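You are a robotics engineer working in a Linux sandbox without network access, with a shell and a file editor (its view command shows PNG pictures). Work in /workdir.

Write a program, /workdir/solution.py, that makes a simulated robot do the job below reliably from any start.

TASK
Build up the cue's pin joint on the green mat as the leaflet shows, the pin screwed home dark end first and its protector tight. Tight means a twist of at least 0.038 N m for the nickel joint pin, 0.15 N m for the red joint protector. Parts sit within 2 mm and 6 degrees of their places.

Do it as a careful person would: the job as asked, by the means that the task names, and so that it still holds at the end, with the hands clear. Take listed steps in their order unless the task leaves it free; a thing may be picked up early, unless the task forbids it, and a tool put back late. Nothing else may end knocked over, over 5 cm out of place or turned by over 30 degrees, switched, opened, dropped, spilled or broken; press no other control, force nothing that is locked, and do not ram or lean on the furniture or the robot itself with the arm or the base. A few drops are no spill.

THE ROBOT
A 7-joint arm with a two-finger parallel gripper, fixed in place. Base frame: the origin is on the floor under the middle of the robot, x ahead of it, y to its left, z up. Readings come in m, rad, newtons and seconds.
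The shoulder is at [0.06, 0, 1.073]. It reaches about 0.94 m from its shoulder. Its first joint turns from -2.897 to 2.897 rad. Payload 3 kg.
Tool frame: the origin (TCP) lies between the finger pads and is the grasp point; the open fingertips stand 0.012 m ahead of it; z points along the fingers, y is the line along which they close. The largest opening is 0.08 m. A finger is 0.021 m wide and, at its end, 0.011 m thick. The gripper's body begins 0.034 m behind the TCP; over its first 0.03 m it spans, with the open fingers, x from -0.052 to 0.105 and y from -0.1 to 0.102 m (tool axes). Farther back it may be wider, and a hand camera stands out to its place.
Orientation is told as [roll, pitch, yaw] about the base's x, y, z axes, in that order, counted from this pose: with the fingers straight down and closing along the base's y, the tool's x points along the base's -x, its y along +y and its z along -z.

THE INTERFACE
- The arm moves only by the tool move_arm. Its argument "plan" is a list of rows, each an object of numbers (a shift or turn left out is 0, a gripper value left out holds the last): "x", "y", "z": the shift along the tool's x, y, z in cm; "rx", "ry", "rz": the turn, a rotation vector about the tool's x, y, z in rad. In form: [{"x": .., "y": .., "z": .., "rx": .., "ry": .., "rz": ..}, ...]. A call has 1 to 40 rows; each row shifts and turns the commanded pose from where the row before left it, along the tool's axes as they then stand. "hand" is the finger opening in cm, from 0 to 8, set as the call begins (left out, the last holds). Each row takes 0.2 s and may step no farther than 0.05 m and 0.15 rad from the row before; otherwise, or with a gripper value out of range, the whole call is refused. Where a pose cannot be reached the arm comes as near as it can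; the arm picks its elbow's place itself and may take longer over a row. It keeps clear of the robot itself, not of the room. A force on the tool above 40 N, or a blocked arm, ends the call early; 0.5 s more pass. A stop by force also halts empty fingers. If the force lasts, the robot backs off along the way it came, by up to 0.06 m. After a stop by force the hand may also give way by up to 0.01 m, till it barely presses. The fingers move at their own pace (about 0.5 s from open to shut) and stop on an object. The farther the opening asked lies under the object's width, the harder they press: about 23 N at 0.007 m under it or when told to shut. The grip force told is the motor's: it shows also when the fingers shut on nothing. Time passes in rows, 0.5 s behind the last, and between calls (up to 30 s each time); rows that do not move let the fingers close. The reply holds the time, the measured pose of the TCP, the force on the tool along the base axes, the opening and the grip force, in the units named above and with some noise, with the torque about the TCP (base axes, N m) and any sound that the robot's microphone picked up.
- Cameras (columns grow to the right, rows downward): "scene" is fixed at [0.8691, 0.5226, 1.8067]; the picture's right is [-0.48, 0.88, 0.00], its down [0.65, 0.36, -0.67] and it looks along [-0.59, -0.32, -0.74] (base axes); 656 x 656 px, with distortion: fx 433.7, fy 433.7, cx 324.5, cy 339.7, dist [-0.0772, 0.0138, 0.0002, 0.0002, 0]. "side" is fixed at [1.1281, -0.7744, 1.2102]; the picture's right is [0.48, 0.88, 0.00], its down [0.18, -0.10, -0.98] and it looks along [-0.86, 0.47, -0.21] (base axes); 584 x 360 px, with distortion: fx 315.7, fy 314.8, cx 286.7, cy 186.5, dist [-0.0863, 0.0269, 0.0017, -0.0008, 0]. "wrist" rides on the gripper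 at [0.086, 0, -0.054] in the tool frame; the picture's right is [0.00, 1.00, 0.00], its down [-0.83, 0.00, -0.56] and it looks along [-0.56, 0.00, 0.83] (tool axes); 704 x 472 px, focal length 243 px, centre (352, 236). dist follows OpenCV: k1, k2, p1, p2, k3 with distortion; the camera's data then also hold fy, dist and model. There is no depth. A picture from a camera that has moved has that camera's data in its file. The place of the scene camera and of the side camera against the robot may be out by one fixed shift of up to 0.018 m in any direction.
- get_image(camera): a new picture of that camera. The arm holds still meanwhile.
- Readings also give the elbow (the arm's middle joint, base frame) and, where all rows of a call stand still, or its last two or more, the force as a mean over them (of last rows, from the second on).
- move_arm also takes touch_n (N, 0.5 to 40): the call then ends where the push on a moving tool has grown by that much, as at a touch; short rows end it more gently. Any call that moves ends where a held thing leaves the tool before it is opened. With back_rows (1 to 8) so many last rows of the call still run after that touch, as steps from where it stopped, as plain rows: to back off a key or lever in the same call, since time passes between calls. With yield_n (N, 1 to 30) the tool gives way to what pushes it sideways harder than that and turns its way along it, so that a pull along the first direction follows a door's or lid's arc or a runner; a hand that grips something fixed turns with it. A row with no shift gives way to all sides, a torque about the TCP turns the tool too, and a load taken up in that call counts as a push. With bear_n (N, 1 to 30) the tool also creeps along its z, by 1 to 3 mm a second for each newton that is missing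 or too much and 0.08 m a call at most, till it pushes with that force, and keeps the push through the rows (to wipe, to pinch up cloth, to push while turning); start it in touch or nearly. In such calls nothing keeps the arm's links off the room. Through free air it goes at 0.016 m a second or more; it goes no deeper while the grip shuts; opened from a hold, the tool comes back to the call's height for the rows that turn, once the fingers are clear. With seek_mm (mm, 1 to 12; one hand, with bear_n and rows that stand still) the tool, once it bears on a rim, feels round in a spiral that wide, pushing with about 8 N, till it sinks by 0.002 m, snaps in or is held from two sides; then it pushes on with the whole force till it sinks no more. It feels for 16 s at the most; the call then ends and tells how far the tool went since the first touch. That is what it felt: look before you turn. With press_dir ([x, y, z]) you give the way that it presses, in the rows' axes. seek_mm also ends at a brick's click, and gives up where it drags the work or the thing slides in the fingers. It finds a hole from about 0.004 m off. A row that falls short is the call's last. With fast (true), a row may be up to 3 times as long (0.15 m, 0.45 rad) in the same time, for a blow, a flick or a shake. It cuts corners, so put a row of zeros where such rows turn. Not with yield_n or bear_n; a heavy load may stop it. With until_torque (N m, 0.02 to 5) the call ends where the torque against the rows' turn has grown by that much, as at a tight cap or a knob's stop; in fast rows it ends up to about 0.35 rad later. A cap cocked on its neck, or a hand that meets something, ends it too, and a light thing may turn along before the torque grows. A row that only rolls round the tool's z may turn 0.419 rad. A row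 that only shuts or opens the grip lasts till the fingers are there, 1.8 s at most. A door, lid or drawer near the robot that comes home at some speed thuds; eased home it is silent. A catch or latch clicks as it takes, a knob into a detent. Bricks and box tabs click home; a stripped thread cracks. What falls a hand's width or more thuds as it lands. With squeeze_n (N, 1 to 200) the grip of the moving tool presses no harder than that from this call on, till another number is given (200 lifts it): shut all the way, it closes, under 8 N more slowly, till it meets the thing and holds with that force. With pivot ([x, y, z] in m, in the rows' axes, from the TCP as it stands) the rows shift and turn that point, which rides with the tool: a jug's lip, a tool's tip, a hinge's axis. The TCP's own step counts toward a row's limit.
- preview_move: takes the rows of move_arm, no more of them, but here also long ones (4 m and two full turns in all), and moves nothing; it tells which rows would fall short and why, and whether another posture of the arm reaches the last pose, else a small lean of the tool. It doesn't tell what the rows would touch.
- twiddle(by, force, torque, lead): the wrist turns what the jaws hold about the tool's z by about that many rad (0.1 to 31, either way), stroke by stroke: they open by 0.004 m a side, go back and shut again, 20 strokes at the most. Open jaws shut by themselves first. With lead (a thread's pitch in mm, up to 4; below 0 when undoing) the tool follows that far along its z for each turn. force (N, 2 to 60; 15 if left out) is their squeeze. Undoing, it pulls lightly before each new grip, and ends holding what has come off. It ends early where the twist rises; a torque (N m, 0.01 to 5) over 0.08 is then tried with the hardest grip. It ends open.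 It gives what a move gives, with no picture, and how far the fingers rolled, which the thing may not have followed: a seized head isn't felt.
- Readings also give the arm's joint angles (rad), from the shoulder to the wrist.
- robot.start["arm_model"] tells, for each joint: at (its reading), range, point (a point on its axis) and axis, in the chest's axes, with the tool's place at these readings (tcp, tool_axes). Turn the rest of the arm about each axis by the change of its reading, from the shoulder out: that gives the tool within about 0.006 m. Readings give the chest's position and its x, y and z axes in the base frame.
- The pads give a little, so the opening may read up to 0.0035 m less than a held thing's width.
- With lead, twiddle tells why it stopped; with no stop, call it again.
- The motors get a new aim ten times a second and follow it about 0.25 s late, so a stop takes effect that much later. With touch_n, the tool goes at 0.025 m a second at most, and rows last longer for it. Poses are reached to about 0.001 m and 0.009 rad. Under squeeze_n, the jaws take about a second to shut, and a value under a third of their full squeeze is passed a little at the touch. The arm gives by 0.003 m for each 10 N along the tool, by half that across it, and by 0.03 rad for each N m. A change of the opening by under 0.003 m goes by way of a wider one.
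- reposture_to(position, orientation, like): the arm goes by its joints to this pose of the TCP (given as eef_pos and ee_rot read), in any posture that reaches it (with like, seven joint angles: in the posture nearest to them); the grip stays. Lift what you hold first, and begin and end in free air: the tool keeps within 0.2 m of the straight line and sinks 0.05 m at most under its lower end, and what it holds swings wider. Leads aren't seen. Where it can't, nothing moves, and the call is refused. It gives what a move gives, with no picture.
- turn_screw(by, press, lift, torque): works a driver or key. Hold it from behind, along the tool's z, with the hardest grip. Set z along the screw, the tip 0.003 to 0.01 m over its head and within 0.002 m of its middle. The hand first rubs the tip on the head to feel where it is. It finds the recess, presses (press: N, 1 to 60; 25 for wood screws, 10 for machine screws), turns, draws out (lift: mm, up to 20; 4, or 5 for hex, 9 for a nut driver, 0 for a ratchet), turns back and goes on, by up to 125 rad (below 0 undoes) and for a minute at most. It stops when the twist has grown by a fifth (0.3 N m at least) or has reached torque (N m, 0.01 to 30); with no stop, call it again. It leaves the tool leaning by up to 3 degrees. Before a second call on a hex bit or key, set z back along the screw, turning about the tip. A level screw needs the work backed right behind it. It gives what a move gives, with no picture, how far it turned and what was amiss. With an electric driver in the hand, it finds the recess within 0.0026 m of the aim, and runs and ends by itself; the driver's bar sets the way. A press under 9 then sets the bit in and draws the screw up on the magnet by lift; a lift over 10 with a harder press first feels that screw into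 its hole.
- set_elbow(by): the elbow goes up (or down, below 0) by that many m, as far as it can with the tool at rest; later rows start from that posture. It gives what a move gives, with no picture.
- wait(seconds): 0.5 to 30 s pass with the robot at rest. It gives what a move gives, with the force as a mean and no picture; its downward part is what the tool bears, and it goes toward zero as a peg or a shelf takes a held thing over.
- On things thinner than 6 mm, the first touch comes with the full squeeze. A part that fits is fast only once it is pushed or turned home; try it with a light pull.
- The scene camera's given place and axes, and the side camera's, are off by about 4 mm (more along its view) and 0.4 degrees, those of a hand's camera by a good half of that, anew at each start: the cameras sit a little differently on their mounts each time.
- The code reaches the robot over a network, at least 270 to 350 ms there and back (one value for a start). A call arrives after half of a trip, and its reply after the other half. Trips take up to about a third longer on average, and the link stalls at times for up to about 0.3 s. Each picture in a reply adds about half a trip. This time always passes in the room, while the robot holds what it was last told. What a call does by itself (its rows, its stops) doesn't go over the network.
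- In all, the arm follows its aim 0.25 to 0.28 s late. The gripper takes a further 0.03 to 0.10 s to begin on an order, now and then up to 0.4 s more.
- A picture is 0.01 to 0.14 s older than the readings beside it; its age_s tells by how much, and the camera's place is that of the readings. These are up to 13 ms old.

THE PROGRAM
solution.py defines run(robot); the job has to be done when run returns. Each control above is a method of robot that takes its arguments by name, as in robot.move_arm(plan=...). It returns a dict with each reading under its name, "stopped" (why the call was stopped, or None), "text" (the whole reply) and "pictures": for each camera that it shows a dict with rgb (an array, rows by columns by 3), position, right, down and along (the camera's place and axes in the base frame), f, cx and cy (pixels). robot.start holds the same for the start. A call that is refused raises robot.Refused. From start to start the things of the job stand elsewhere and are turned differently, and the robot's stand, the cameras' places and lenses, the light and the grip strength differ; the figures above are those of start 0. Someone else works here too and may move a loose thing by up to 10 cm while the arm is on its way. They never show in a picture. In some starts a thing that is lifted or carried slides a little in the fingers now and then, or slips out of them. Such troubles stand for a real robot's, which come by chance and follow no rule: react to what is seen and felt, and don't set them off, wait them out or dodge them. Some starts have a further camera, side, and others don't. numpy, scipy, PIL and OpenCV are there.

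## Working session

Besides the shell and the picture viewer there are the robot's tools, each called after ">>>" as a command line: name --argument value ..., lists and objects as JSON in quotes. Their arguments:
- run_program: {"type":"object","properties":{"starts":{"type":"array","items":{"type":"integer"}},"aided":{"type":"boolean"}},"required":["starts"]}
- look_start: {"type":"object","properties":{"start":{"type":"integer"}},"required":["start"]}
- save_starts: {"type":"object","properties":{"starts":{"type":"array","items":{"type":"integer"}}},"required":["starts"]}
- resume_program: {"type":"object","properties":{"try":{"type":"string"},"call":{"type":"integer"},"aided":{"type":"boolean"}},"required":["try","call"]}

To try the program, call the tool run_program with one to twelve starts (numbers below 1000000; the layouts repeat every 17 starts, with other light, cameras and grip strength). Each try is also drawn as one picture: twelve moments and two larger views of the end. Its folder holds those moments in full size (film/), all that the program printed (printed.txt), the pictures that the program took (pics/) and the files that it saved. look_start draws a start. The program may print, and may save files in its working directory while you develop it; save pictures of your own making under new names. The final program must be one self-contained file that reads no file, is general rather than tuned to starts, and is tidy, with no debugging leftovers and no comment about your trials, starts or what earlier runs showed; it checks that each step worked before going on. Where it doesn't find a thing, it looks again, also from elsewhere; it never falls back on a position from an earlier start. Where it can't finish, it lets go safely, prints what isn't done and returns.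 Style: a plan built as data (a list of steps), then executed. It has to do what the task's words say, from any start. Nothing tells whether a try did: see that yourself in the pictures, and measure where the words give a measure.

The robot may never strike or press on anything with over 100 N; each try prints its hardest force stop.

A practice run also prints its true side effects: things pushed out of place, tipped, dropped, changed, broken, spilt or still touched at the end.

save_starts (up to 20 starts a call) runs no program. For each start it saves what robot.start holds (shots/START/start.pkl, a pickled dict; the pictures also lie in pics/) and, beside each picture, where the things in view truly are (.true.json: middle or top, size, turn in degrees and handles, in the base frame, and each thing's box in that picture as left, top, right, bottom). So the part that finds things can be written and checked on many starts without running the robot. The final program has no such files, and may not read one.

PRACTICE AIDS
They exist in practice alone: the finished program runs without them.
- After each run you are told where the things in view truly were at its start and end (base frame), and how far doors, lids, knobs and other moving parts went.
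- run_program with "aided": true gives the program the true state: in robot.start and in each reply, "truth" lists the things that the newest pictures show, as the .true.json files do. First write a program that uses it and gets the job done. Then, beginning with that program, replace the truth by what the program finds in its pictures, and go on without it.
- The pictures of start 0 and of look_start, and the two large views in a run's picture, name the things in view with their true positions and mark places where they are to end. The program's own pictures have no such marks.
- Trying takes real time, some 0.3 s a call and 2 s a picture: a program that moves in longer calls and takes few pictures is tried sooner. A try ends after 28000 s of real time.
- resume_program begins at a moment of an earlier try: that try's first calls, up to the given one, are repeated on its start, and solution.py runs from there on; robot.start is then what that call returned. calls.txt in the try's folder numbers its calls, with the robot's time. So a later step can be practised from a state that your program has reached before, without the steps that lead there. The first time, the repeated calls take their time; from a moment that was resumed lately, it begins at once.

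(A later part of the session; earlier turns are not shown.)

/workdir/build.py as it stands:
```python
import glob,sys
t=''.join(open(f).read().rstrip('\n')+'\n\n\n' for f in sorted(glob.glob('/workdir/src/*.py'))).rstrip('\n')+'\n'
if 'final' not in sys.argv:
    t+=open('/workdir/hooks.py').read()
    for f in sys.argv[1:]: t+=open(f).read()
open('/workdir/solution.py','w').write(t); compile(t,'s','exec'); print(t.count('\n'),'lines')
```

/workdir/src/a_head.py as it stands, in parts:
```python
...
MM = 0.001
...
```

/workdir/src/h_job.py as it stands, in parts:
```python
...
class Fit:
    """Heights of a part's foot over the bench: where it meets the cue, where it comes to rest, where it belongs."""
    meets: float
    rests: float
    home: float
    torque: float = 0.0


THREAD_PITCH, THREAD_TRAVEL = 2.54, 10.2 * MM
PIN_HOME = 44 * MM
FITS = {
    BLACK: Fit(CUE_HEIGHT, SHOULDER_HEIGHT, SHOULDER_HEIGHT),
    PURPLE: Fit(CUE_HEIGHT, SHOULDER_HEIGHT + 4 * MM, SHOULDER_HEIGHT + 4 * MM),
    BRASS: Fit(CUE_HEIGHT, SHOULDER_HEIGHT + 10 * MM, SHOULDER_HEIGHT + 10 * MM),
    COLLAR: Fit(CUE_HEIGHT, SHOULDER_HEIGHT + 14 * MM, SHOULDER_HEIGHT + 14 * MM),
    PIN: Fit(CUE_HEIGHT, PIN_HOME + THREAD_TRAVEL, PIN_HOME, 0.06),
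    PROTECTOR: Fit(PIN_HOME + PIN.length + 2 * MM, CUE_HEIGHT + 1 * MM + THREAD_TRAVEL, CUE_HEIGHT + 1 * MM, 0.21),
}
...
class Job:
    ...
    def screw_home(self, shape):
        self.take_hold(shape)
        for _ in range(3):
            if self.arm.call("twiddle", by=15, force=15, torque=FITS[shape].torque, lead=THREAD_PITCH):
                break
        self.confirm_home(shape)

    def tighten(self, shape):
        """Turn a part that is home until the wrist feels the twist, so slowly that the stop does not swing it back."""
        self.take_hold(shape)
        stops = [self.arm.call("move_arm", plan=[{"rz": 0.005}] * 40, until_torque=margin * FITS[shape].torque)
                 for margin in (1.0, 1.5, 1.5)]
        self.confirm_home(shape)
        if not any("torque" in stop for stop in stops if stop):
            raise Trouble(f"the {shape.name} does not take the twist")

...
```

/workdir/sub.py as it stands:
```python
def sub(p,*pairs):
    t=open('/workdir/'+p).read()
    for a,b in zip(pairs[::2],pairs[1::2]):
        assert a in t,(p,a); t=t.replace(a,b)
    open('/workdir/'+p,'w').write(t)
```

```bash
cd /workdir && ls runs | tail -30; for f in $(ls -d runs/04[23]*/*/log.txt runs/04[23]*/log.txt 2>/dev/null); do echo == $f; awk '/^STEP/{p=($0 ~ /tighten the pin|screw the pin/)} p && /until_torque|twiddle/' $f | sed -E 's/ p [-0-9. ]+ r / r /' | cut -c1-210; done 2>/dev/null | head -110
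```

```text
040_start115
040_start116
040_start117
041_start204
041_start205
041_start206
041_start207
041_start208
041_start209
041_start210
041_start211
041_start212
042_start213
042_start214
042_start215
042_start216
042_start217
042_start218
042_start219
042_start220
042_start225
043_start238
043_start242
043_start252
043_start301
043_start302
043_start303
043_start304
043_start305
043_start307
== runs/042_start213/log.txt
    #188 twiddle by=15 force=15 torque=0.06 lead=2.54 t512 r 0.00 0.01 -0.41 F 0.2 -0.2 -0.2 M 0.04 w 15.6 g 0 fingers rolled: 14.992 | strokes: 6
    #189 twiddle by=15 force=15 torque=0.06 lead=2.54 t572 r 0.00 -0.01 2.12 F 0.0 -0.1 0.0 M 0.01 w 15.5 g 0 fingers rolled: 9.931 | strokes: 8 | stopped: the twist at the wrist rose to the torque asked for
    #203 mv40 until_torque=0.06 t605 r 0.00 0.00 2.04 F 0.2 0.8 0.3 M 0.06 w 8.3 g 34 stopped in row 4: the torque grew by the amount asked
    #204 mv40 until_torque=0.09 t618 r 0.00 0.00 1.85 F 0.2 -0.7 0.0 M 0.08 w 8.4 g 34 
    #205 mv40 until_torque=0.09 t627 r 0.00 0.00 1.64 F 1.7 -2.3 0.3 M 0.06 w 8.4 g 34 
== runs/042_start214/log.txt
    #200 twiddle by=15 force=15 torque=0.06 lead=2.54 t596 r 0.00 0.00 -0.61 F -0.3 0.1 -0.0 M -0.02 w 16.6 g 0 fingers rolled: 14.992 | strokes: 6
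    #201 twiddle by=15 force=15 torque=0.06 lead=2.54 t646 r 0.00 -0.01 1.85 F 0.3 0.2 -0.1 M 0.02 w 15.4 g 0 fingers rolled: 10.001 | strokes: 6 | stopped: the twist at the wrist rose to the torque asked for
    #215 mv40 until_torque=0.06 t684 r 0.00 -0.00 1.79 F -0.1 0.4 -0.1 M 0.06 w 8.2 g 35 stopped in row 13: the torque grew by the amount asked
    #216 mv40 until_torque=0.09 t694 r 0.00 -0.00 1.59 F -1.7 1.0 -0.2 M 0.04 w 8.2 g 35 
    #217 mv40 until_torque=0.09 t705 r 0.00 0.00 1.39 F -3.0 1.3 -0.6 M 0.13 w 8.3 g 35 
== runs/042_start215/log.txt
    #205 twiddle by=15 force=15 torque=0.06 lead=2.54 t596 r 0.00 -0.00 -0.32 F 0.1 0.0 0.1 M -0.01 w 15.4 g 0 fingers rolled: 14.992 | strokes: 8
    #206 twiddle by=15 force=15 torque=0.06 lead=2.54 t648 r -0.00 0.01 2.30 F 0.2 -0.1 -0.0 M -0.01 w 15.3 g 0 fingers rolled: 9.791 | strokes: 6 | stopped: the twist at the wrist rose to the torque asked for
    #220 mv40 until_torque=0.06 t682 r -0.00 -0.00 2.10 F -0.4 1.7 0.6 M 0.05 w 8.5 g 32 stopped in row 6: the torque grew by the amount asked
    #221 mv40 until_torque=0.09 t691 r 0.00 0.00 1.90 F 0.9 -0.1 -0.3 M 0.05 w 8.5 g 33 
    #222 mv40 until_torque=0.09 t700 r -0.00 0.00 1.70 F 0.2 0.3 -0.2 M 0.07 w 7.9 g 33 
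== runs/042_start216/log.txt
    #176 twiddle by=15 force=15 torque=0.06 lead=2.54 t510 r 0.00 0.00 -0.56 F 0.0 0.1 0.0 M 0.01 w 16.4 g 0 fingers rolled: 14.992 | strokes: 8
    #177 twiddle by=15 force=15 torque=0.06 lead=2.54 t572 r 0.00 -0.01 1.86 F -0.1 -0.0 0.0 M 0.01 w 16.4 g 0 fingers rolled: 9.861 | strokes: 8 | stopped: the twist at the wrist rose to the torque asked for
    #191 mv40 until_torque=0.06 t604 r 0.00 0.00 1.88 F -0.7 -0.5 0.4 M 0.08 w 8.1 g 40 stopped in row 4: the torque grew by the amount asked
    #192 mv40 until_torque=0.09 t616 r 0.00 -0.00 1.68 F 0.5 0.7 0.6 M 0.10 w 8.0 g 40 
    #193 mv40 until_torque=0.09 t625 r 0.00 -0.00 1.47 F 1.3 -0.5 0.2 M 0.04 w 8.2 g 40 
== runs/042_start217/log.txt
    #189 twiddle by=15 force=15 torque=0.06 lead=2.54 t548 r 0.00 0.00 -0.46 F -0.2 0.0 -0.1 M -0.01 w 15.6 g 0 fingers rolled: 14.992 | strokes: 6
    #190 twiddle by=15 force=15 torque=0.06 lead=2.54 t599 r 0.00 0.01 2.05 F 0.1 0.0 0.1 M -0.02 w 15.6 g 0 fingers rolled: 10.018 | strokes: 6 | stopped: the twist at the wrist rose to the torque asked for
    #204 mv40 until_torque=0.06 t632 r 0.00 0.00 1.98 F 0.9 0.6 0.3 M -0.01 w 8.2 g 32 stopped in row 4: the torque grew by the amount asked
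    #205 mv40 until_torque=0.09 t636 r 0.00 0.00 1.94 F 0.0 -0.3 0.8 M 0.09 w 8.2 g 31 stopped in row 9: the torque grew by the amount asked
    #206 mv40 until_torque=0.09 t645 r 0.00 0.00 1.74 F 1.3 0.3 0.0 M -0.06 w 8.3 g 31 
== runs/042_start218/log.txt
    #416 twiddle by=15 force=15 torque=0.06 lead=2.54 t1218 r -0.00 0.00 -0.30 F -0.2 0.1 0.1 M 0.00 w 16.0 g 0 fingers rolled: 14.992 | strokes: 6
    #417 twiddle by=15 force=15 torque=0.06 lead=2.54 t1269 r -0.00 0.01 1.88 F -0.1 0.0 -0.1 M 0.02 w 15.2 g 0 fingers rolled: 10.018 | strokes: 6 | stopped: the twist at the wrist rose to the torque asked for
    #431 mv40 until_torque=0.06 t1302 r 0.00 -0.00 2.15 F -0.3 0.9 0.1 M 0.08 w 8.2 g 39 stopped in row 4: the torque grew by the amount asked
    #432 mv40 until_torque=0.09 t1311 r 0.00 -0.00 1.95 F -0.1 0.3 0.0 M 0.07 w 8.4 g 39 
    #433 mv40 until_torque=0.09 t1321 r -0.00 0.00 1.75 F 0.3 -1.1 0.5 M 0.06 w 7.8 g 39 
== runs/042_start219/log.txt
    #187 twiddle by=15 force=15 torque=0.06 lead=2.54 t530 r -0.00 0.01 -0.48 F 0.1 -0.2 0.1 M 0.01 w 15.7 g 0 fingers rolled: 14.992 | strokes: 6
    #188 twiddle by=15 force=15 torque=0.06 lead=2.54 t590 r 0.00 0.01 1.88 F 0.0 -0.1 0.1 M 0.00 w 16.2 g 0 fingers rolled: 9.687 | strokes: 8 | stopped: the twist at the wrist rose to the torque asked for
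    #202 mv40 until_torque=0.06 t633 r -0.00 0.00 1.81 F -0.3 -0.3 1.0 M 0.00 w 7.9 g 42 stopped in row 32: the torque grew by the amount asked
    #203 mv40 until_torque=0.09 t635 r 0.00 0.00 1.81 F 0.6 0.0 -0.7 M 0.09 w 7.9 g 42 stopped in row 3: the torque grew by the amount asked
    #204 mv40 until_torque=0.09 t644 r 0.00 0.00 1.61 F 0.7 0.2 0.6 M 0.10 w 8.0 g 42 
== runs/042_start220/log.txt
    #176 twiddle by=15 force=15 torque=0.06 lead=2.54 t498 r 0.01 0.01 -1.31 F 0.0 0.0 0.2 M -0.01 w 15.3 g 0 fingers rolled: 14.992 | strokes: 6
    #177 twiddle by=15 force=15 torque=0.06 lead=2.54 t549 r 0.00 -0.01 1.38 F -0.1 0.0 0.1 M -0.02 w 15.4 g 0 fingers rolled: 9.844 | strokes: 6 | stopped: the twist at the wrist rose to the torque asked for
    #191 mv40 until_torque=0.06 t583 r 0.00 -0.00 1.13 F -0.2 -1.0 0.4 M -0.05 w 8.3 g 31 stopped in row 4: the torque grew by the amount asked
    #192 mv40 until_torque=0.09 t596 r 0.00 -0.00 0.93 F -0.1 -0.4 0.0 M 0.05 w 8.5 g 31 
    #193 mv40 until_torque=0.09 t607 r -0.00 -0.00 0.73 F 3.2 -1.5 0.9 M 0.02 w 8.4 g 31 
== runs/042_start225/log.txt
    #278 twiddle by=15 force=15 torque=0.06 lead=2.54 t803 r -0.01 -0.00 -0.31 F 0.0 -0.1 -0.0 M 0.02 w 15.9 g 0 fingers rolled: 14.992 | strokes: 6
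    #279 twiddle by=15 force=15 torque=0.06 lead=2.54 t868 r 0.00 0.00 0.83 F -0.0 -0.1 -0.2 M 0.00 w 15.9 g 0 fingers rolled: 11.345 | strokes: 8 | stopped: the twist at the wrist rose to the torque asked for
    #293 mv40 until_torque=0.06 t903 r -0.00 -0.00 2.08 F 0.0 -0.2 -0.4 M 0.03 w 8.6 g 24 stopped in row 12: the torque grew by the amount asked
    #294 mv40 until_torque=0.09 t912 r -0.00 -0.00 1.89 F 1.9 -5.4 0.8 M 0.07 w 8.6 g 24 
    #295 mv40 until_torque=0.09 t922 r 0.00 -0.00 1.68 F -0.1 -0.9 2.6 M 0.04 w 8.5 g 24 
== runs/043_start238/log.txt
    #200 twiddle by=15 force=15 torque=0.06 lead=2.54 t595 r 0.00 -0.01 -0.44 F -0.1 -0.1 -0.1 M 0.04 w 15.4 g 0 fingers rolled: 14.992 | strokes: 8
    #201 twiddle by=15 force=15 torque=0.06 lead=2.54 t667 r -0.01 -0.00 1.15 F 0.1 -0.2 0.0 M 0.02 w 15.3 g 0 fingers rolled: 10.978 | strokes: 10
    #202 twiddle by=15 force=15 torque=0.06 lead=2.54 t679 r 0.00 0.00 0.82 F 0.3 -0.1 -0.1 M 0.01 w 15.5 g 0 fingers rolled: 0.297 | strokes: 2 | stopped: the twist at the wrist rose to the torque asked for
    #216 mv40 until_torque=0.06 t723 r -0.00 -0.00 1.79 F -0.7 -0.3 0.2 M 0.05 w 8.3 g 27 
    #217 mv40 until_torque=0.09 t732 r 0.00 0.00 1.58 F -0.4 -2.8 -0.4 M 0.05 w 8.4 g 27 
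    #218 mv40 until_torque=0.09 t743 r 0.00 -0.00 1.38 F -0.4 -2.5 0.9 M 0.05 w 8.3 g 27 
    #234 mv40 until_torque=0.06 t776 r 0.00 0.00 1.98 F -0.2 -0.2 0.6 M 0.06 w 8.6 g 27 stopped in row 3: the torque grew by the amount asked
    #235 mv40 until_torque=0.09 t785 r -0.00 0.00 1.78 F 1.7 2.0 0.9 M 0.05 w 8.5 g 27 
    #236 mv40 until_torque=0.09 t794 r -0.00 -0.00 1.58 F 0.5 1.1 -0.3 M 0.05 w 8.6 g 27 
== runs/043_start242/log.txt
    #217 twiddle by=15 force=15 torque=0.06 lead=2.54 t658 r 0.00 0.00 -0.32 F -0.1 0.0 0.3 M 0.02 w 16.3 g 0 fingers rolled: 14.992 | strokes: 6
    #218 twiddle by=15 force=15 torque=0.06 lead=2.54 t702 r -0.00 -0.01 -0.00 F -0.0 -0.1 0.0 M -0.01 w 15.7 g 0 fingers rolled: 9.285 | strokes: 5 | stopped: the twist at the wrist rose to the torque asked fo
    #232 mv40 until_torque=0.06 t735 r 0.00 0.00 2.13 F 0.3 -1.4 0.6 M -0.03 w 8.3 g 29 stopped in row 3: the torque grew by the amount asked
    #233 mv40 until_torque=0.09 t750 r 0.00 0.00 1.93 F 0.6 0.1 -0.4 M 0.04 w 8.4 g 29 
    #234 mv40 until_torque=0.09 t762 r -0.00 -0.00 1.73 F 0.6 0.6 0.4 M 0.05 w 8.2 g 29 
== runs/043_start252/log.txt
    #186 twiddle by=15 force=15 torque=0.06 lead=2.54 t540 r -0.00 -0.01 -0.28 F -0.2 -0.0 -0.1 M 0.05 w 15.8 g 0 fingers rolled: 14.992 | strokes: 6
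    #187 twiddle by=15 force=15 torque=0.06 lead=2.54 t594 r -0.00 0.01 1.89 F 0.3 0.1 0.0 M 0.00 w 15.7 g 0 fingers rolled: 10.332 | strokes: 6 | stopped: the twist at the wrist rose to the torque asked for
    #201 mv40 until_torque=0.06 t627 r 0.00 -0.00 2.15 F 0.6 -0.6 0.4 M 0.03 w 8.3 g 37 stopped in row 4: the torque grew by the amount asked
    #202 mv40 until_torque=0.09 t638 r -0.00 -0.00 1.95 F 1.8 -0.3 0.2 M 0.07 w 8.3 g 38 
    #203 mv40 until_torque=0.09 t650 r -0.00 -0.00 1.75 F 2.4 0.9 0.0 M 0.12 w 8.3 g 37 
== runs/043_start301/log.txt
    #202 twiddle by=15 force=15 torque=0.06 lead=2.54 t604 r 0.00 0.01 -0.57 F -0.0 -0.0 0.1 M 0.02 w 36.3 g 0 fingers rolled: 14.992 | strokes: 6
    #203 twiddle by=15 force=15 torque=0.06 lead=2.54 t667 r 0.00 -0.01 1.84 F -0.1 0.1 -0.3 M 0.01 w 15.5 g 0 fingers rolled: 10.158 | strokes: 8 | stopped: the twist at the wrist rose to the torque asked for
    #217 mv40 until_torque=0.06 t699 r -0.00 -0.00 1.88 F -0.4 0.3 0.1 M 0.04 w 8.0 g 44 stopped in row 3: the torque grew by the amount asked
    #218 mv40 until_torque=0.09 t705 r 0.00 0.00 1.80 F 0.5 0.9 0.2 M 0.04 w 8.0 g 44 stopped in row 18: the torque grew by the amount asked
    #219 mv40 until_torque=0.09 t706 r 0.00 0.00 1.79 F 0.3 1.4 0.2 M 0.04 w 8.0 g 44 stopped in row 4: the torque grew by the amount asked
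== runs/043_start302/log.txt
    #207 twiddle by=15 force=15 torque=0.06 lead=2.54 t634 r -0.00 -0.01 -0.44 F 0.1 -0.1 -0.0 M 0.01 w 15.7 g 0 fingers rolled: 14.992 | strokes: 8
    #208 twiddle by=15 force=15 torque=0.06 lead=2.54 t684 r -0.01 0.01 2.03 F -0.0 0.0 -0.1 M -0.02 w 16.4 g 0 fingers rolled: 10.001 | strokes: 6 | stopped: the twist at the wrist rose to the torque asked for
    #222 mv40 until_torque=0.06 t719 r 0.00 -0.00 1.97 F 0.9 -0.2 -0.1 M 0.04 w 8.0 g 25 stopped in row 4: the torque grew by the amount asked
    #223 mv40 until_torque=0.09 t733 r -0.00 -0.00 1.77 F 1.2 -2.2 0.6 M 0.02 w 8.0 g 24 
    #224 mv40 until_torque=0.09 t744 r 0.00 -0.00 1.56 F 0.5 0.9 -0.4 M 0.01 w 8.4 g 25 
== runs/043_start303/log.txt
    #259 twiddle by=15 force=15 torque=0.06 lead=2.54 t726 r 0.00 -0.01 -0.28 F -0.0 0.3 0.1 M 0.01 w 15.6 g 0 fingers rolled: 14.992 | strokes: 8
    #260 twiddle by=15 force=15 torque=0.06 lead=2.54 t778 r -0.01 0.01 1.83 F -0.0 -0.3 -0.1 M 0.01 w 16.7 g 0 fingers rolled: 10.018 | strokes: 6 | stopped: the twist at the wrist rose to the torque asked for
    #274 mv40 until_torque=0.06 t810 r 0.00 -0.00 2.15 F -0.4 0.4 0.7 M 0.07 w 7.9 g 31 stopped in row 3: the torque grew by the amount asked
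    #275 mv40 until_torque=0.09 t819 r 0.00 -0.00 1.95 F 0.0 0.7 -0.2 M 0.10 w 8.3 g 31 
    #276 mv40 until_torque=0.09 t829 r 0.00 -0.01 1.75 F -1.0 0.2 0.7 M 0.07 w 8.0 g 30 
== runs/043_start304/log.txt
    #256 twiddle by=15 force=15 torque=0.06 lead=2.54 t759 r -0.00 0.00 1.47 F -0.0 -0.1 -0.2 M -0.01 w 15.8 g 0 fingers rolled: 9.931 | strokes: 10
    #257 twiddle by=15 force=15 torque=0.06 lead=2.54 t824 r 0.00 0.01 2.17 F -0.2 -0.0 0.1 M 0.04 w 15.9 g 0 fingers rolled: 14.992 | strokes: 9
    #258 twiddle by=15 force=15 torque=0.06 lead=2.54 t850 r -0.00 -0.00 -0.26 F -0.1 -0.1 0.1 M 0.01 w 15.9 g 0 fingers rolled: 2.129 | strokes: 5 | stopped: the twist at the wrist rose to the torque asked for
    #272 mv40 until_torque=0.06 t885 r 0.00 0.00 1.97 F 0.3 -0.4 -0.3 M -0.03 w 8.0 g 25 stopped in row 3: the torque grew by the amount asked
    #273 mv40 until_torque=0.09 t899 r 0.00 0.00 1.77 F 0.2 -0.2 0.1 M 0.07 w 8.0 g 26 
    #274 mv40 until_torque=0.09 t908 r 0.00 0.00 1.57 F 0.2 -0.2 -0.9 M 0.06 w 8.5 g 25 
== runs/043_start305/log.txt
    #174 twiddle by=15 force=15 torque=0.06 lead=2.54 t497 r -0.00 -0.01 -1.31 F 0.2 0.2 -0.2 M -0.03 w 15.6 g 0 fingers rolled: 14.992 | strokes: 6
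    #175 twiddle by=15 force=15 torque=0.06 lead=2.54 t549 r -0.00 -0.00 1.30 F 0.0 -0.2 0.2 M -0.01 w 15.6 g 0 fingers rolled: 9.844 | strokes: 6 | stopped: the twist at the wrist rose to the torque asked for
    #189 mv40 until_torque=0.06 t584 r -0.00 0.01 1.14 F 0.7 -0.7 -0.4 M 0.05 w 8.0 g 32 stopped in row 3: the torque grew by the amount asked
    #190 mv40 until_torque=0.09 t593 r 0.00 0.00 0.94 F 0.8 -1.0 0.7 M -0.04 w 7.9 g 32 
    #191 mv40 until_torque=0.09 t604 r 0.00 0.00 0.78 F 1.1 0.2 0.7 M 0.04 w 8.6 g 32 stopped in row 33: the torque grew by the amount asked
== runs/043_start307/log.txt
    #237 twiddle by=15 force=15 torque=0.06 lead=2.54 t739 r -0.00 0.01 -0.60 F -0.0 -0.1 0.2 M 0.03 w 15.7 g 0 fingers rolled: 14.992 | strokes: 10
    #238 twiddle by=15 force=15 torque=0.06 lead=2.54 t789 r 0.01 -0.00 1.83 F -0.1 -0.1 0.1 M 0.02 w 15.6 g 0 fingers rolled: 10.123 | strokes: 6 | stopped: the twist at the wrist rose to the torque asked for
```

```bash
cd /workdir && for f in $(ls -d runs/043*/log.txt runs/042_start225/log.txt); do echo == $f; awk '/^STEP/{p=($0 ~ /tighten the prot|screw the prot/)} p && /until_torque|twiddle/' $f | sed -E 's/ t[0-9]+ p [-0-9. ]+ r [-0-9. ]+ F [-0-9. ]+ M/ M/; s/by=15 force=15 //' | cut -c1-150; done 2>/dev/null | head -70
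```

```text
== runs/042_start225/log.txt
    #368 twiddle torque=0.21 lead=2.54 M -0.05 w 34.4 g 0 fingers rolled: 14.992 | strokes: 6
    #369 twiddle torque=0.21 lead=2.54 M 0.03 w 34.0 g 0 fingers rolled: 9.442 | strokes: 5 | stopped: the twist at the wrist rose to the torque asked
    #383 mv40 until_torque=0.21 M 0.06 w 21.1 g 24 stopped in row 12: the torque grew by the amount asked
    #384 mv40 until_torque=0.315 M 0.24 w 21.4 g 24 
    #385 mv40 until_torque=0.315 M 0.17 w 21.8 g 24 
== runs/043_start238/log.txt
    #297 twiddle torque=0.21 lead=2.54 M 0.02 w 34.5 g 0 fingers rolled: 14.992 | strokes: 6
    #298 twiddle torque=0.21 lead=2.54 M -0.02 w 34.3 g 0 fingers rolled: 10.123 | strokes: 6 | stopped: the twist at the wrist rose to the torque ask
    #312 mv40 until_torque=0.21 M 0.03 w 21.5 g 27 stopped in row 19: the torque grew by the amount asked
    #313 mv40 until_torque=0.315 M 0.22 w 21.2 g 26 
    #314 mv40 until_torque=0.315 M 0.36 w 21.2 g 27 
== runs/043_start242/log.txt
    #279 twiddle torque=0.21 lead=2.54 M -0.01 w 34.6 g 0 fingers rolled: 14.992 | strokes: 6
    #280 twiddle torque=0.21 lead=2.54 M -0.02 w 34.9 g 0 fingers rolled: 11.345 | strokes: 7 | stopped: the twist at the wrist rose to the torque ask
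    #294 mv40 until_torque=0.21 M -0.04 w 21.2 g 29 stopped in row 14: the torque grew by the amount asked
    #295 mv40 until_torque=0.315 M 0.08 w 21.2 g 29 stopped in row 9: the torque grew by the amount asked
    #296 mv40 until_torque=0.315 M 0.31 w 20.8 g 29 
== runs/043_start252/log.txt
    #283 twiddle torque=0.21 lead=2.54 M -0.01 w 34.3 g 0 fingers rolled: 14.992 | strokes: 6
    #284 twiddle torque=0.21 lead=2.54 M 0.00 w 34.3 g 0 fingers rolled: 10.437 | strokes: 6 | stopped: the twist at the wrist rose to the torque aske
    #298 mv40 until_torque=0.21 M 0.03 w 21.1 g 37 stopped in row 7: the torque grew by the amount asked
    #299 mv40 until_torque=0.315 M 0.09 w 21.1 g 37 stopped in row 33: the torque grew by the amount asked
    #300 mv40 until_torque=0.315 M 0.07 w 21.1 g 37 stopped in row 4: the torque grew by the amount asked
== runs/043_start301/log.txt
    #263 twiddle torque=0.21 lead=2.54 M 0.00 w 34.9 g 0 fingers rolled: 14.992 | strokes: 6
    #264 twiddle torque=0.21 lead=2.54 M -0.01 w 34.7 g 0 fingers rolled: 9.948 | strokes: 6 | stopped: the twist at the wrist rose to the torque aske
    #278 mv40 until_torque=0.21 M 0.05 w 20.9 g 44 stopped in row 19: the torque grew by the amount asked
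    #279 mv40 until_torque=0.315 M 0.07 w 20.9 g 44 stopped in row 37: the torque grew by the amount asked
    #280 mv40 until_torque=0.315 M 0.04 w 20.9 g 44 stopped in row 4: the torque grew by the amount asked
== runs/043_start302/log.txt
    #267 twiddle torque=0.21 lead=2.54 M 0.00 w 34.7 g 0 fingers rolled: 14.992 | strokes: 6
    #268 twiddle torque=0.21 lead=2.54 M -0.02 w 34.5 g 0 fingers rolled: 11.694 | strokes: 6 | stopped: the twist at the wrist rose to the torque ask
    #282 mv40 until_torque=0.21 M 0.05 w 21.1 g 25 stopped in row 8: the torque grew by the amount asked
    #283 mv40 until_torque=0.315 M 0.21 w 21.1 g 25 
    #284 mv40 until_torque=0.315 M 0.30 w 21.6 g 25 
== runs/043_start303/log.txt
    #320 twiddle torque=0.21 lead=2.54 M -0.04 w 34.3 g 0 fingers rolled: 14.992 | strokes: 6
    #321 twiddle torque=0.21 lead=2.54 M 0.00 w 34.5 g 0 fingers rolled: 10.437 | strokes: 6 | stopped: the twist at the wrist rose to the torque aske
    #335 mv40 until_torque=0.21 M 0.01 w 21.2 g 30 stopped in row 17: the torque grew by the amount asked
    #336 mv40 until_torque=0.315 M 0.13 w 21.2 g 31 
    #337 mv40 until_torque=0.315 M 0.45 w 21.1 g 31 
== runs/043_start304/log.txt
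    #317 twiddle torque=0.21 lead=2.54 M -0.01 w 34.3 g 0 fingers rolled: 14.992 | strokes: 6
    #318 twiddle torque=0.21 lead=2.54 M 0.01 w 33.5 g 0 fingers rolled: 10.455 | strokes: 6 | stopped: the twist at the wrist rose to the torque aske
    #332 mv40 until_torque=0.21 M 0.04 w 21.3 g 25 stopped in row 14: the torque grew by the amount asked
    #333 mv40 until_torque=0.315 M 0.14 w 21.2 g 26 
    #334 mv40 until_torque=0.315 M 0.26 w 21.0 g 25 
== runs/043_start305/log.txt
    #235 twiddle torque=0.21 lead=2.54 M 0.00 w 34.5 g 0 fingers rolled: 14.992 | strokes: 6
    #236 twiddle torque=0.21 lead=2.54 M -0.02 w 34.5 g 0 fingers rolled: 11.676 | strokes: 6 | stopped: the twist at the wrist rose to the torque ask
    #250 mv40 until_torque=0.21 M 0.03 w 21.1 g 32 stopped in row 20: the torque grew by the amount asked
    #251 mv40 until_torque=0.315 M 0.37 w 21.1 g 32 
    #252 mv40 until_torque=0.315 M 0.35 w 21.3 g 32 
== runs/043_start307/log.txt
    #362 twiddle torque=0.21 lead=2.54 M 0.03 w 34.4 g 0 fingers rolled: 14.992 | strokes: 6
    #363 twiddle torque=0.21 lead=2.54 M 0.01 w 34.3 g 0 fingers rolled: 11.327 | strokes: 6 | stopped: the twist at the wrist rose to the torque aske
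    #377 mv40 until_torque=0.21 M 0.05 w 21.3 g 28 stopped in row 16: the torque grew by the amount asked
    #378 mv40 until_torque=0.315 M 0.25 w 21.3 g 28 
    #379 mv40 until_torque=0.315 M 0.20 w 21.0 g 28 
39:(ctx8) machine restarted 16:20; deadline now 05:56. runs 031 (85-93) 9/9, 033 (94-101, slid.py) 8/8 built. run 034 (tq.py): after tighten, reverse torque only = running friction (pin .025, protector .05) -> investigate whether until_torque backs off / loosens
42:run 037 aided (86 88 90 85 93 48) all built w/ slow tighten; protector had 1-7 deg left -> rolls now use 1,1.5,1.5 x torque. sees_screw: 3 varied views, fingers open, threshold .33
```

```bash
cd /workdir && python - <<'E'
from sub import sub
sub('src/h_job.py',
'''    """Heights of a part's foot over the bench: where it meets the cue, where it comes to rest, where it belongs."""
    meets: float
    rests: float
    home: float
    torque: float = 0.0
''','''    """Heights of a part's foot over the bench: where it meets the cue, where it comes to rest, where it belongs.

    A screwed part also has the twist at which it counts as tight.
    """
    meets: float
    rests: float
    home: float
    tight: float = 0.0
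''',
'PIN_HOME, 0.06)','PIN_HOME, 0.038)',
'CUE_HEIGHT + 1 * MM, 0.21)','CUE_HEIGHT + 1 * MM, 0.15)',
'torque=FITS[shape].torque, lead','torque=1.5 * FITS[shape].tight, lead',
'until_torque=margin * FITS[shape].torque)','until_torque=margin * FITS[shape].tight)',
'(1.0, 1.5, 1.5)]','(1.3, 2.2, 2.2)]')
E
grep -n "\.torque\|\.tight" src/*.py *.py | grep -v '^solution' ; python build.py && awk 'length>120' src/*.py
```

```text
src/h_job.py:506:            if self.arm.call("twiddle", by=15, force=15, torque=1.5 * FITS[shape].tight, lead=THREAD_PITCH):
src/h_job.py:513:        stops = [self.arm.call("move_arm", plan=[{"rz": 0.005}] * 40, until_torque=margin * FITS[shape].tight)
src/h_job.py:542:    ("tighten the pin", Job.tighten, PIN),
src/h_job.py:545:    ("tighten the protector", Job.tighten, PROTECTOR),
1850 lines
```

>>> run_program --starts '[204,208,211,238,307]'

```text
start 204: the program ran to its end; ended at 940 s after 274 calls; force stops 0; side effects: none; picture: runs/044_start204/film.png
truly, at the start (base frame, m): purple stitch ring middle [0.395, 0.512, 0.743], turned 178.0 degrees; cream joint collar middle [0.259, 0.496, 0.753], turned 34.0 degrees; nickel joint pin middle [0.371, 0.453, 0.788], turned 0.0 degrees; red joint protector middle [0.391, 0.389, 0.751], turned -180.0 degrees; joint parts board middle [0.29, 0.453, 0.755], turned 0.0 degrees
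truly, at the end (base frame, m): black joint ring middle [0.29, 0.603, 0.794], turned -113.0 degrees; purple stitch ring middle [0.29, 0.603, 0.799], turned 178.0 degrees; brass joint ring middle [0.29, 0.603, 0.804], turned 133.0 degrees; cream joint collar middle [0.29, 0.603, 0.814], turned 39.0 degrees; nickel joint pin middle [0.29, 0.603, 0.822], turned 15.0 degrees; red joint protector middle [0.29, 0.603, 0.847], turned -134.0 degrees; joint parts board middle [0.29, 0.453, 0.755], turned 0.0 degrees; screw-in bumper middle [0.61, 0.583, 0.875], turned 0.0 degrees; cream butt cap middle [0.61, 0.583, 0.872], turned 0.0 degrees; blue chalk box middle [0.04, 0.478, 0.751], turned 8.0 degrees; cracked sleeve middle [0.61, 0.583, 0.818], turned 0.0 degrees; green tip tin middle [0.04, 0.573, 0.748], turned -6.0 degrees; pin joint leaflet middle [0.247, 0.857, 0.873], turned 7.0 degrees; white mailer right inner wall middle [-0.062, 0.5, 0.741], turned to 0.0 degrees (shut 90.0, open 0.0)
truly, parts that move: white mailer right inner wall turns from 90 (shut) to 0 (open) degrees: 0 at the start, 0 to 0 on the way, 0 at the end; white mailer right outer wall turns from 90 (shut) to 0 (open) degrees: -0 at the start, -0 to -0 on the way, -0 at the end; white mailer right front ear turns from 90 (shut) to 0 (open) degrees: -0 at the start, -0 to -0 on the way, -0 at the end; white mailer right back ear turns from 90 (shut) to 0 (open) degrees: 0 at the start, 0 to 0 on the way, 0 at the end; white mailer right lid wing turns from 90 (shut) to 0 (open) degrees: 0 at the start, 0 to 0 on the way, 0 at the end; white mailer right wall top turns from 90 (shut) to 0 (open) degrees: 0 at the start, 0 to 0 on the way, 0 at the end; white mailer front wall turns from 90 (shut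) to 0 (open) degrees: 0 at the start, 0 to 0 on the way, 0 at the end; white mailer back wall turns from 90 (shut) to 0 (open) degrees: -0 at the start, -0 to -0 on the way, -0 at the end
The pin joint is built.

start 208: the program ran to its end; ended at 1126 s after 331 calls; force stops 0; side effects: none; picture: runs/044_start208/film.png
truly, at the start (base frame, m): purple stitch ring middle [0.081, 0.527, 0.749], turned -130.0 degrees; brass joint ring middle [0.197, 0.517, 0.752], turned -83.0 degrees; cream joint collar middle [0.288, 0.564, 0.751], turned 2.0 degrees; nickel joint pin middle [0.329, 0.508, 0.788], turned -1.0 degrees; red joint protector middle [0.341, 0.393, 0.764], turned 137.0 degrees; joint parts board middle [0.248, 0.51, 0.755], turned -1.0 degrees; screw-in bumper middle [0.51, 0.583, 0.875], turned 0.0 degrees; cream butt cap middle [0.51, 0.583, 0.872], turned 0.0 degrees; cracked sleeve middle [0.51, 0.583, 0.818], turned 0.0 degrees
truly, at the end (base frame, m): purple stitch ring middle [0.19, 0.603, 0.799], turned 133.0 degrees; brass joint ring middle [0.19, 0.603, 0.804], turned -137.0 degrees; cream joint collar middle [0.19, 0.603, 0.814], turned 61.0 degrees; nickel joint pin middle [0.19, 0.603, 0.822], turned 7.0 degrees; red joint protector middle [0.19, 0.603, 0.847], turned 142.0 degrees; joint parts board middle [0.248, 0.511, 0.755], turned -1.0 degrees; screw-in bumper middle [0.51, 0.583, 0.875], turned 0.0 degrees; cream butt cap middle [0.51, 0.583, 0.872], turned 0.0 degrees; blue chalk box middle [-0.06, 0.478, 0.751], turned 8.0 degrees; cracked sleeve middle [0.51, 0.583, 0.818], turned 0.0 degrees; pin joint leaflet middle [0.12, 0.811, 0.873], turned 4.0 degrees; green tip tin middle [-0.06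, 0.573, 0.748], turned -6.0 degrees; white mailer right inner wall middle [-0.162, 0.5, 0.741], turned to 0.0 degrees (shut 90.0, open 0.0)
truly, parts that move: white mailer right inner wall turns from 90 (shut) to 0 (open) degrees: 0 at the start, 0 to 0 on the way, 0 at the end; white mailer right outer wall turns from 90 (shut) to 0 (open) degrees: -0 at the start, -0 to -0 on the way, -0 at the end; white mailer right front ear turns from 90 (shut) to 0 (open) degrees: -0 at the start, -0 to -0 on the way, -0 at the end; white mailer right back ear turns from 90 (shut) to 0 (open) degrees: 0 at the start, 0 to 0 on the way, 0 at the end; white mailer right lid wing turns from 90 (shut) to 0 (open) degrees: 0 at the start, 0 to 0 on the way, 0 at the end; white mailer right wall top turns from 90 (shut) to 0 (open) degrees: 0 at the start, 0 to 0 on the way, 0 at the end; white mailer front wall turns from 90 (shut) to 0 (open) degrees: 0 at the start, 0 to 0 on the way, 0 at the end; white mailer back wall turns from 90 (shut) to 0 (open) degrees: -0 at the start, -0 to -0 on the way, -0 at the end
put on the protector: the red joint protector is no longer where it was
The pin joint is built.

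start 211: the program ran to its end; ended at 996 s after 269 calls; force stops 0; side effects: none; picture: runs/044_start211/film.png
truly, at the start (base frame, m): black joint ring middle [0.393, 0.498, 0.747], turned 161.0 degrees; purple stitch ring middle [0.264, 0.36, 0.743], turned -148.0 degrees; brass joint ring middle [0.182, 0.363, 0.742], turned -89.0 degrees; cream joint collar middle [0.375, 0.395, 0.748], turned -79.0 degrees; nickel joint pin middle [0.386, 0.456, 0.788], turned -1.0 degrees; red joint protector middle [0.173, 0.663, 0.764], turned -124.0 degrees; joint parts board middle [0.305, 0.458, 0.755], turned -1.0 degrees; blue chalk box middle [0.09, 0.478, 0.751], turned 8.0 degrees; green tip tin middle [0.09, 0.573, 0.748], turned -6.0 degrees; white mailer right inner wall middle [-0.012, 0.5, 0.741], turned to 0.0 degrees (shut 90.0, open 0.0)
truly, at the end (base frame, m): purple stitch ring middle [0.34, 0.603, 0.799], turned -150.0 degrees; brass joint ring middle [0.34, 0.603, 0.804], turned -104.0 degrees; cream joint collar middle [0.34, 0.603, 0.814], turned -80.0 degrees; red joint protector middle [0.34, 0.603, 0.847], turned -147.0 degrees; joint parts board middle [0.304, 0.457, 0.755], turned -1.0 degrees; screw-in bumper middle [0.66, 0.583, 0.875], turned 0.0 degrees; cream butt cap middle [0.66, 0.583, 0.872], turned 0.0 degrees; blue chalk box middle [0.09, 0.478, 0.751], turned 8.0 degrees; green tip tin middle [0.09, 0.573, 0.748], turned -6.0 degrees; cracked sleeve middle [0.66, 0.583, 0.818], turned 0.0 degrees; pin joint leaflet middle [0.257, 0.867, 0.873], turned -8.0 degrees; white mailer right inner wall middle [-0.012, 0.5, 0.741], turned to 0.0 degrees (shut 90.0, open 0.0)
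truly, parts that move: white mailer right inner wall turns from 90 (shut) to 0 (open) degrees: 0 at the start, 0 to 0 on the way, 0 at the end; white mailer right wall top turns from 90 (shut) to 0 (open) degrees: 0 at the start, 0 to 0 on the way, 0 at the end; white mailer right outer wall turns from 90 (shut) to 0 (open) degrees: -0 at the start, -0 to -0 on the way, -0 at the end; white mailer right front ear turns from 90 (shut) to 0 (open) degrees: -0 at the start, -0 to -0 on the way, -0 at the end; white mailer right back ear turns from 90 (shut) to 0 (open) degrees: 0 at the start, 0 to 0 on the way, 0 at the end; white mailer right lid wing turns from 90 (shut) to 0 (open) degrees: 0 at the start, 0 to 0 on the way, 0 at the end; white mailer front wall turns from 90 (shut) to 0 (open) degrees: 0 at the start, 0 to 0 on the way, 0 at the end; white mailer back wall turns from 90 (shut) to 0 (open) degrees: -0 at the start, -0 to -0 on the way, -0 at the end
The pin joint is built.

start 238: the program ran to its end; ended at 1012 s after 306 calls; force stops 0; side effects: none; picture: runs/044_start238/film.png
truly, at the start (base frame, m): purple stitch ring middle [0.395, 0.512, 0.743], turned 178.0 degrees; cream joint collar middle [0.259, 0.496, 0.753], turned 34.0 degrees; nickel joint pin middle [0.371, 0.453, 0.788], turned 0.0 degrees; red joint protector middle [0.391, 0.389, 0.751], turned -180.0 degrees; joint parts board middle [0.29, 0.453, 0.755], turned 0.0 degrees; screw-in bumper middle [0.61, 0.583, 0.875], turned 0.0 degrees; cream butt cap middle [0.61, 0.583, 0.872], turned 0.0 degrees; red trim ring middle [0.61, 0.583, 0.858], turned 0.0 degrees; black stitch ring middle [0.61, 0.583, 0.853], turned 0.0 degrees; cracked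 sleeve middle [0.61, 0.583, 0.818], turned 0.0 degrees
truly, at the end (base frame, m): black joint ring middle [0.29, 0.603, 0.794], turned -114.0 degrees; purple stitch ring middle [0.29, 0.603, 0.799], turned 178.0 degrees; brass joint ring middle [0.29, 0.603, 0.804], turned 133.0 degrees; cream joint collar middle [0.29, 0.603, 0.814], turned 39.0 degrees; red joint protector middle [0.29, 0.603, 0.847], turned -133.0 degrees; joint parts board middle [0.29, 0.453, 0.755], turned 0.0 degrees; screw-in bumper middle [0.61, 0.583, 0.875], turned 0.0 degrees; cream butt cap middle [0.61, 0.583, 0.872], turned 0.0 degrees; blue chalk box middle [0.04, 0.478, 0.751], turned 8.0 degrees; cracked sleeve middle [0.61, 0.583, 0.818], turned 0.0 degrees; green tip tin middle [0.04, 0.573, 0.748], turned -6.0 degrees; pin joint leaflet middle [0.247, 0.857, 0.873], turned 7.0 degrees; white mailer right inner wall middle [-0.062, 0.5, 0.741], turned to 0.0 degrees (shut 90.0, open 0.0)
truly, parts that move: white mailer right inner wall turns from 90 (shut) to 0 (open) degrees: 0 at the start, 0 to 0 on the way, 0 at the end; white mailer right wall top turns from 90 (shut) to 0 (open) degrees: 0 at the start, 0 to 0 on the way, 0 at the end; white mailer right outer wall turns from 90 (shut) to 0 (open) degrees: -0 at the start, -0 to -0 on the way, -0 at the end; white mailer right front ear turns from 90 (shut) to 0 (open) degrees: -0 at the start, -0 to -0 on the way, -0 at the end; white mailer right back ear turns from 90 (shut) to 0 (open) degrees: 0 at the start, 0 to 0 on the way, 0 at the end; white mailer right lid wing turns from 90 (shut) to 0 (open) degrees: 0 at the start, 0 to 0 on the way, 0 at the end; white mailer front wall turns from 90 (shut) to 0 (open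) degrees: 0 at the start, 0 to 0 on the way, 0 at the end; white mailer back wall turns from 90 (shut) to 0 (open) degrees: -0 at the start, -0 to -0 on the way, -0 at the end
put on the cream collar: a move was stopped (stopped in row 10: the held thing left the tool; the commanded pose is now the measured one)
The pin joint is built.

start 307: the program ran to its end; ended at 1127 s after 336 calls; force stops 0; side effects: none; picture: runs/044_start307/film.png
truly, at the start (base frame, m): black joint ring middle [0.566, 0.458, 0.742], turned 154.0 degrees; purple stitch ring middle [0.283, 0.503, 0.743], turned 176.0 degrees; brass joint ring middle [0.509, 0.461, 0.747], turned -161.0 degrees; cream joint collar middle [0.542, 0.393, 0.758], turned 104.0 degrees; nickel joint pin middle [0.502, 0.42, 0.788], turned -6.0 degrees; red joint protector middle [0.218, 0.466, 0.764], turned 60.0 degrees
truly, at the end (base frame, m): black joint ring middle [0.39, 0.603, 0.794], turned 88.0 degrees; purple stitch ring middle [0.39, 0.603, 0.799], turned -179.0 degrees; cream joint collar middle [0.39, 0.603, 0.814], turned 90.0 degrees; nickel joint pin middle [0.39, 0.603, 0.822], turned -3.0 degrees; red joint protector middle [0.39, 0.603, 0.847], turned 41.0 degrees; joint parts board middle [0.419, 0.428, 0.755], turned -6.0 degrees; screw-in bumper middle [0.71, 0.583, 0.875], turned 0.0 degrees; cream butt cap middle [0.71, 0.583, 0.872], turned 0.0 degrees; blue chalk box middle [0.14, 0.478, 0.751], turned 8.0 degrees; cracked sleeve middle [0.71, 0.583, 0.818], turned 0.0 degrees; green tip tin middle [0.14, 0.573, 0.748], turned -6.0 degrees; pin joint leaflet middle [0.34, 0.818, 0.873], turned -4.0 degrees; white mailer right inner wall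 middle [0.038, 0.5, 0.741], turned to 0.0 degrees (shut 90.0, open 0.0)
truly, parts that move: white mailer right inner wall turns from 90 (shut) to 0 (open) degrees: 0 at the start, 0 to 0 on the way, 0 at the end; white mailer right wall top turns from 90 (shut) to 0 (open) degrees: 0 at the start, 0 to 0 on the way, 0 at the end; white mailer right outer wall turns from 90 (shut) to 0 (open) degrees: -0 at the start, -0 to -0 on the way, -0 at the end; white mailer right front ear turns from 90 (shut) to 0 (open) degrees: -0 at the start, -0 to -0 on the way, -0 at the end; white mailer right back ear turns from 90 (shut) to 0 (open) degrees: 0 at the start, 0 to 0 on the way, 0 at the end; white mailer right lid wing turns from 90 (shut) to 0 (open) degrees: 0 at the start, 0 to 0 on the way, 0 at the end; white mailer front wall turns from 90 (shut) to 0 (open) degrees: 0 at the start, 0 to 0 on the way, 0 at the end; white mailer back wall turns from 90 (shut) to 0 (open) degrees: -0 at the start, -0 to -0 on the way, -0 at the end
put on the black joint ring: a move was stopped (stopped in row 9: the held thing left the tool; the commanded pose is now the measured one)
put in the pin, dark end first: a move was stopped (stopped in row 10: the held thing left the tool; the commanded pose is now the measured one)
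The pin joint is built.
```

```bash
cd /workdir; python build.py final && diff /tmp/final_v1.py solution.py; cat build.py; head -5 runs/041_start204/calls.txt | cut -c1-200; grep -n -i "stop" runs/041_start204/calls.txt | head; ls runs/041_start204; cat runs/041_start204/printed.txt runs/041_start208/printed.txt runs/041_start211/printed.txt
```

```text
1774 lines
1208c1208,1211
<     """Heights of a part's foot over the bench: where it meets the cue, where it comes to rest, where it belongs."""
---
>     """Heights of a part's foot over the bench: where it meets the cue, where it comes to rest, where it belongs.
> 
>     A screwed part also has the twist at which it counts as tight.
>     """
1212c1215
<     torque: float = 0.0
---
>     tight: float = 0.0
1222,1223c1225,1226
<     PIN: Fit(CUE_HEIGHT, PIN_HOME + THREAD_TRAVEL, PIN_HOME, 0.06),
<     PROTECTOR: Fit(PIN_HOME + PIN.length + 2 * MM, CUE_HEIGHT + 1 * MM + THREAD_TRAVEL, CUE_HEIGHT + 1 * MM, 0.21),
---
>     PIN: Fit(CUE_HEIGHT, PIN_HOME + THREAD_TRAVEL, PIN_HOME, 0.038),
>     PROTECTOR: Fit(PIN_HOME + PIN.length + 2 * MM, CUE_HEIGHT + 1 * MM + THREAD_TRAVEL, CUE_HEIGHT + 1 * MM, 0.15),
1611a1615,1619
>     def slid_down(self, held):
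>         """A held part, as far down in the fingers as an early touch on the cue shows it to be."""
>         slide = (held.out_of(self.arm.pose).foot - self.on_cue(FITS[held.shape].meets))[2]
>         return replace(held, centre=held.centre - slide * held.axis)
> 
1613c1621
<         """Bring the held part upright to just above the cue. An early touch tells how far it has slid down."""
---
>         """Bring the held part upright to just above the cue."""
1621,1622c1629
<             slide = (gripped.out_of(self.arm.pose).foot - self.on_cue(meets))[2]
<             self.held = replace(gripped, centre=gripped.centre - slide * gripped.axis)
---
>             self.held = self.slid_down(gripped)
1639a1647,1648
>         elif depth < 0:
>             self.held = self.slid_down(self.held)
1698c1707
<             if self.arm.call("twiddle", by=15, force=15, torque=FITS[shape].torque, lead=THREAD_PITCH):
---
>             if self.arm.call("twiddle", by=15, force=15, torque=1.5 * FITS[shape].tight, lead=THREAD_PITCH):
1705,1706c1714,1715
<         stops = [self.arm.call("move_arm", plan=[{"rz": 0.005}] * 40, until_torque=margin * FITS[shape].torque)
<                  for margin in (1.0, 1.5, 1.5)]
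---
>         stops = [self.arm.call("move_arm", plan=[{"rz": 0.005}] * 40, until_torque=margin * FITS[shape].tight)
>                  for margin in (1.3, 2.2, 2.2)]
1740c1749
< ATTEMPTS = 7
---
> ATTEMPTS = 10
import glob,sys
t=''.join(open(f).read().rstrip('\n')+'\n\n\n' for f in sorted(glob.glob('/workdir/src/*.py'))).rstrip('\n')+'\n'
if 'final' not in sys.argv:
    t+=open('/workdir/hooks.py').read()
    for f in sys.argv[1:]: t+=open(f).read()
open('/workdir/solution.py','w').write(t); compile(t,'s','exec'); print(t.count('\n'),'lines')
1 3.8 s move_arm
2 4.2 s get_image
3 5.9 s move_arm
4 6.3 s get_image
5 8.0 s move_arm
calls.txt
film
film.png
pics
printed.txt
solution.py
put on the protector: the red joint protector is no longer where it was
The pin joint is built.
put on the brass joint ring: the hand met something on its way down
The pin joint is built.
The pin joint is built.
```

```bash
cd /workdir && grep -l -i "force on the tool \(rose\|went\|above\|exceed\)" runs/*/log.txt | head; grep -h -o "stopped in row [0-9]*: [a-zA-Z ,]*\|stopped: [a-zA-Z ,]*" runs/0[34]*/log.txt | sed -E 's/in row [0-9]+//' | sort | uniq -c
```

```text
   1360 stopped : TOUCH
      2 stopped : the force on the tool passed its limit at 
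     32 stopped : the held thing left the tool
    183 stopped : the torque grew by the amount asked
    150 stopped: the twist at the wrist rose to the torque asked for
```

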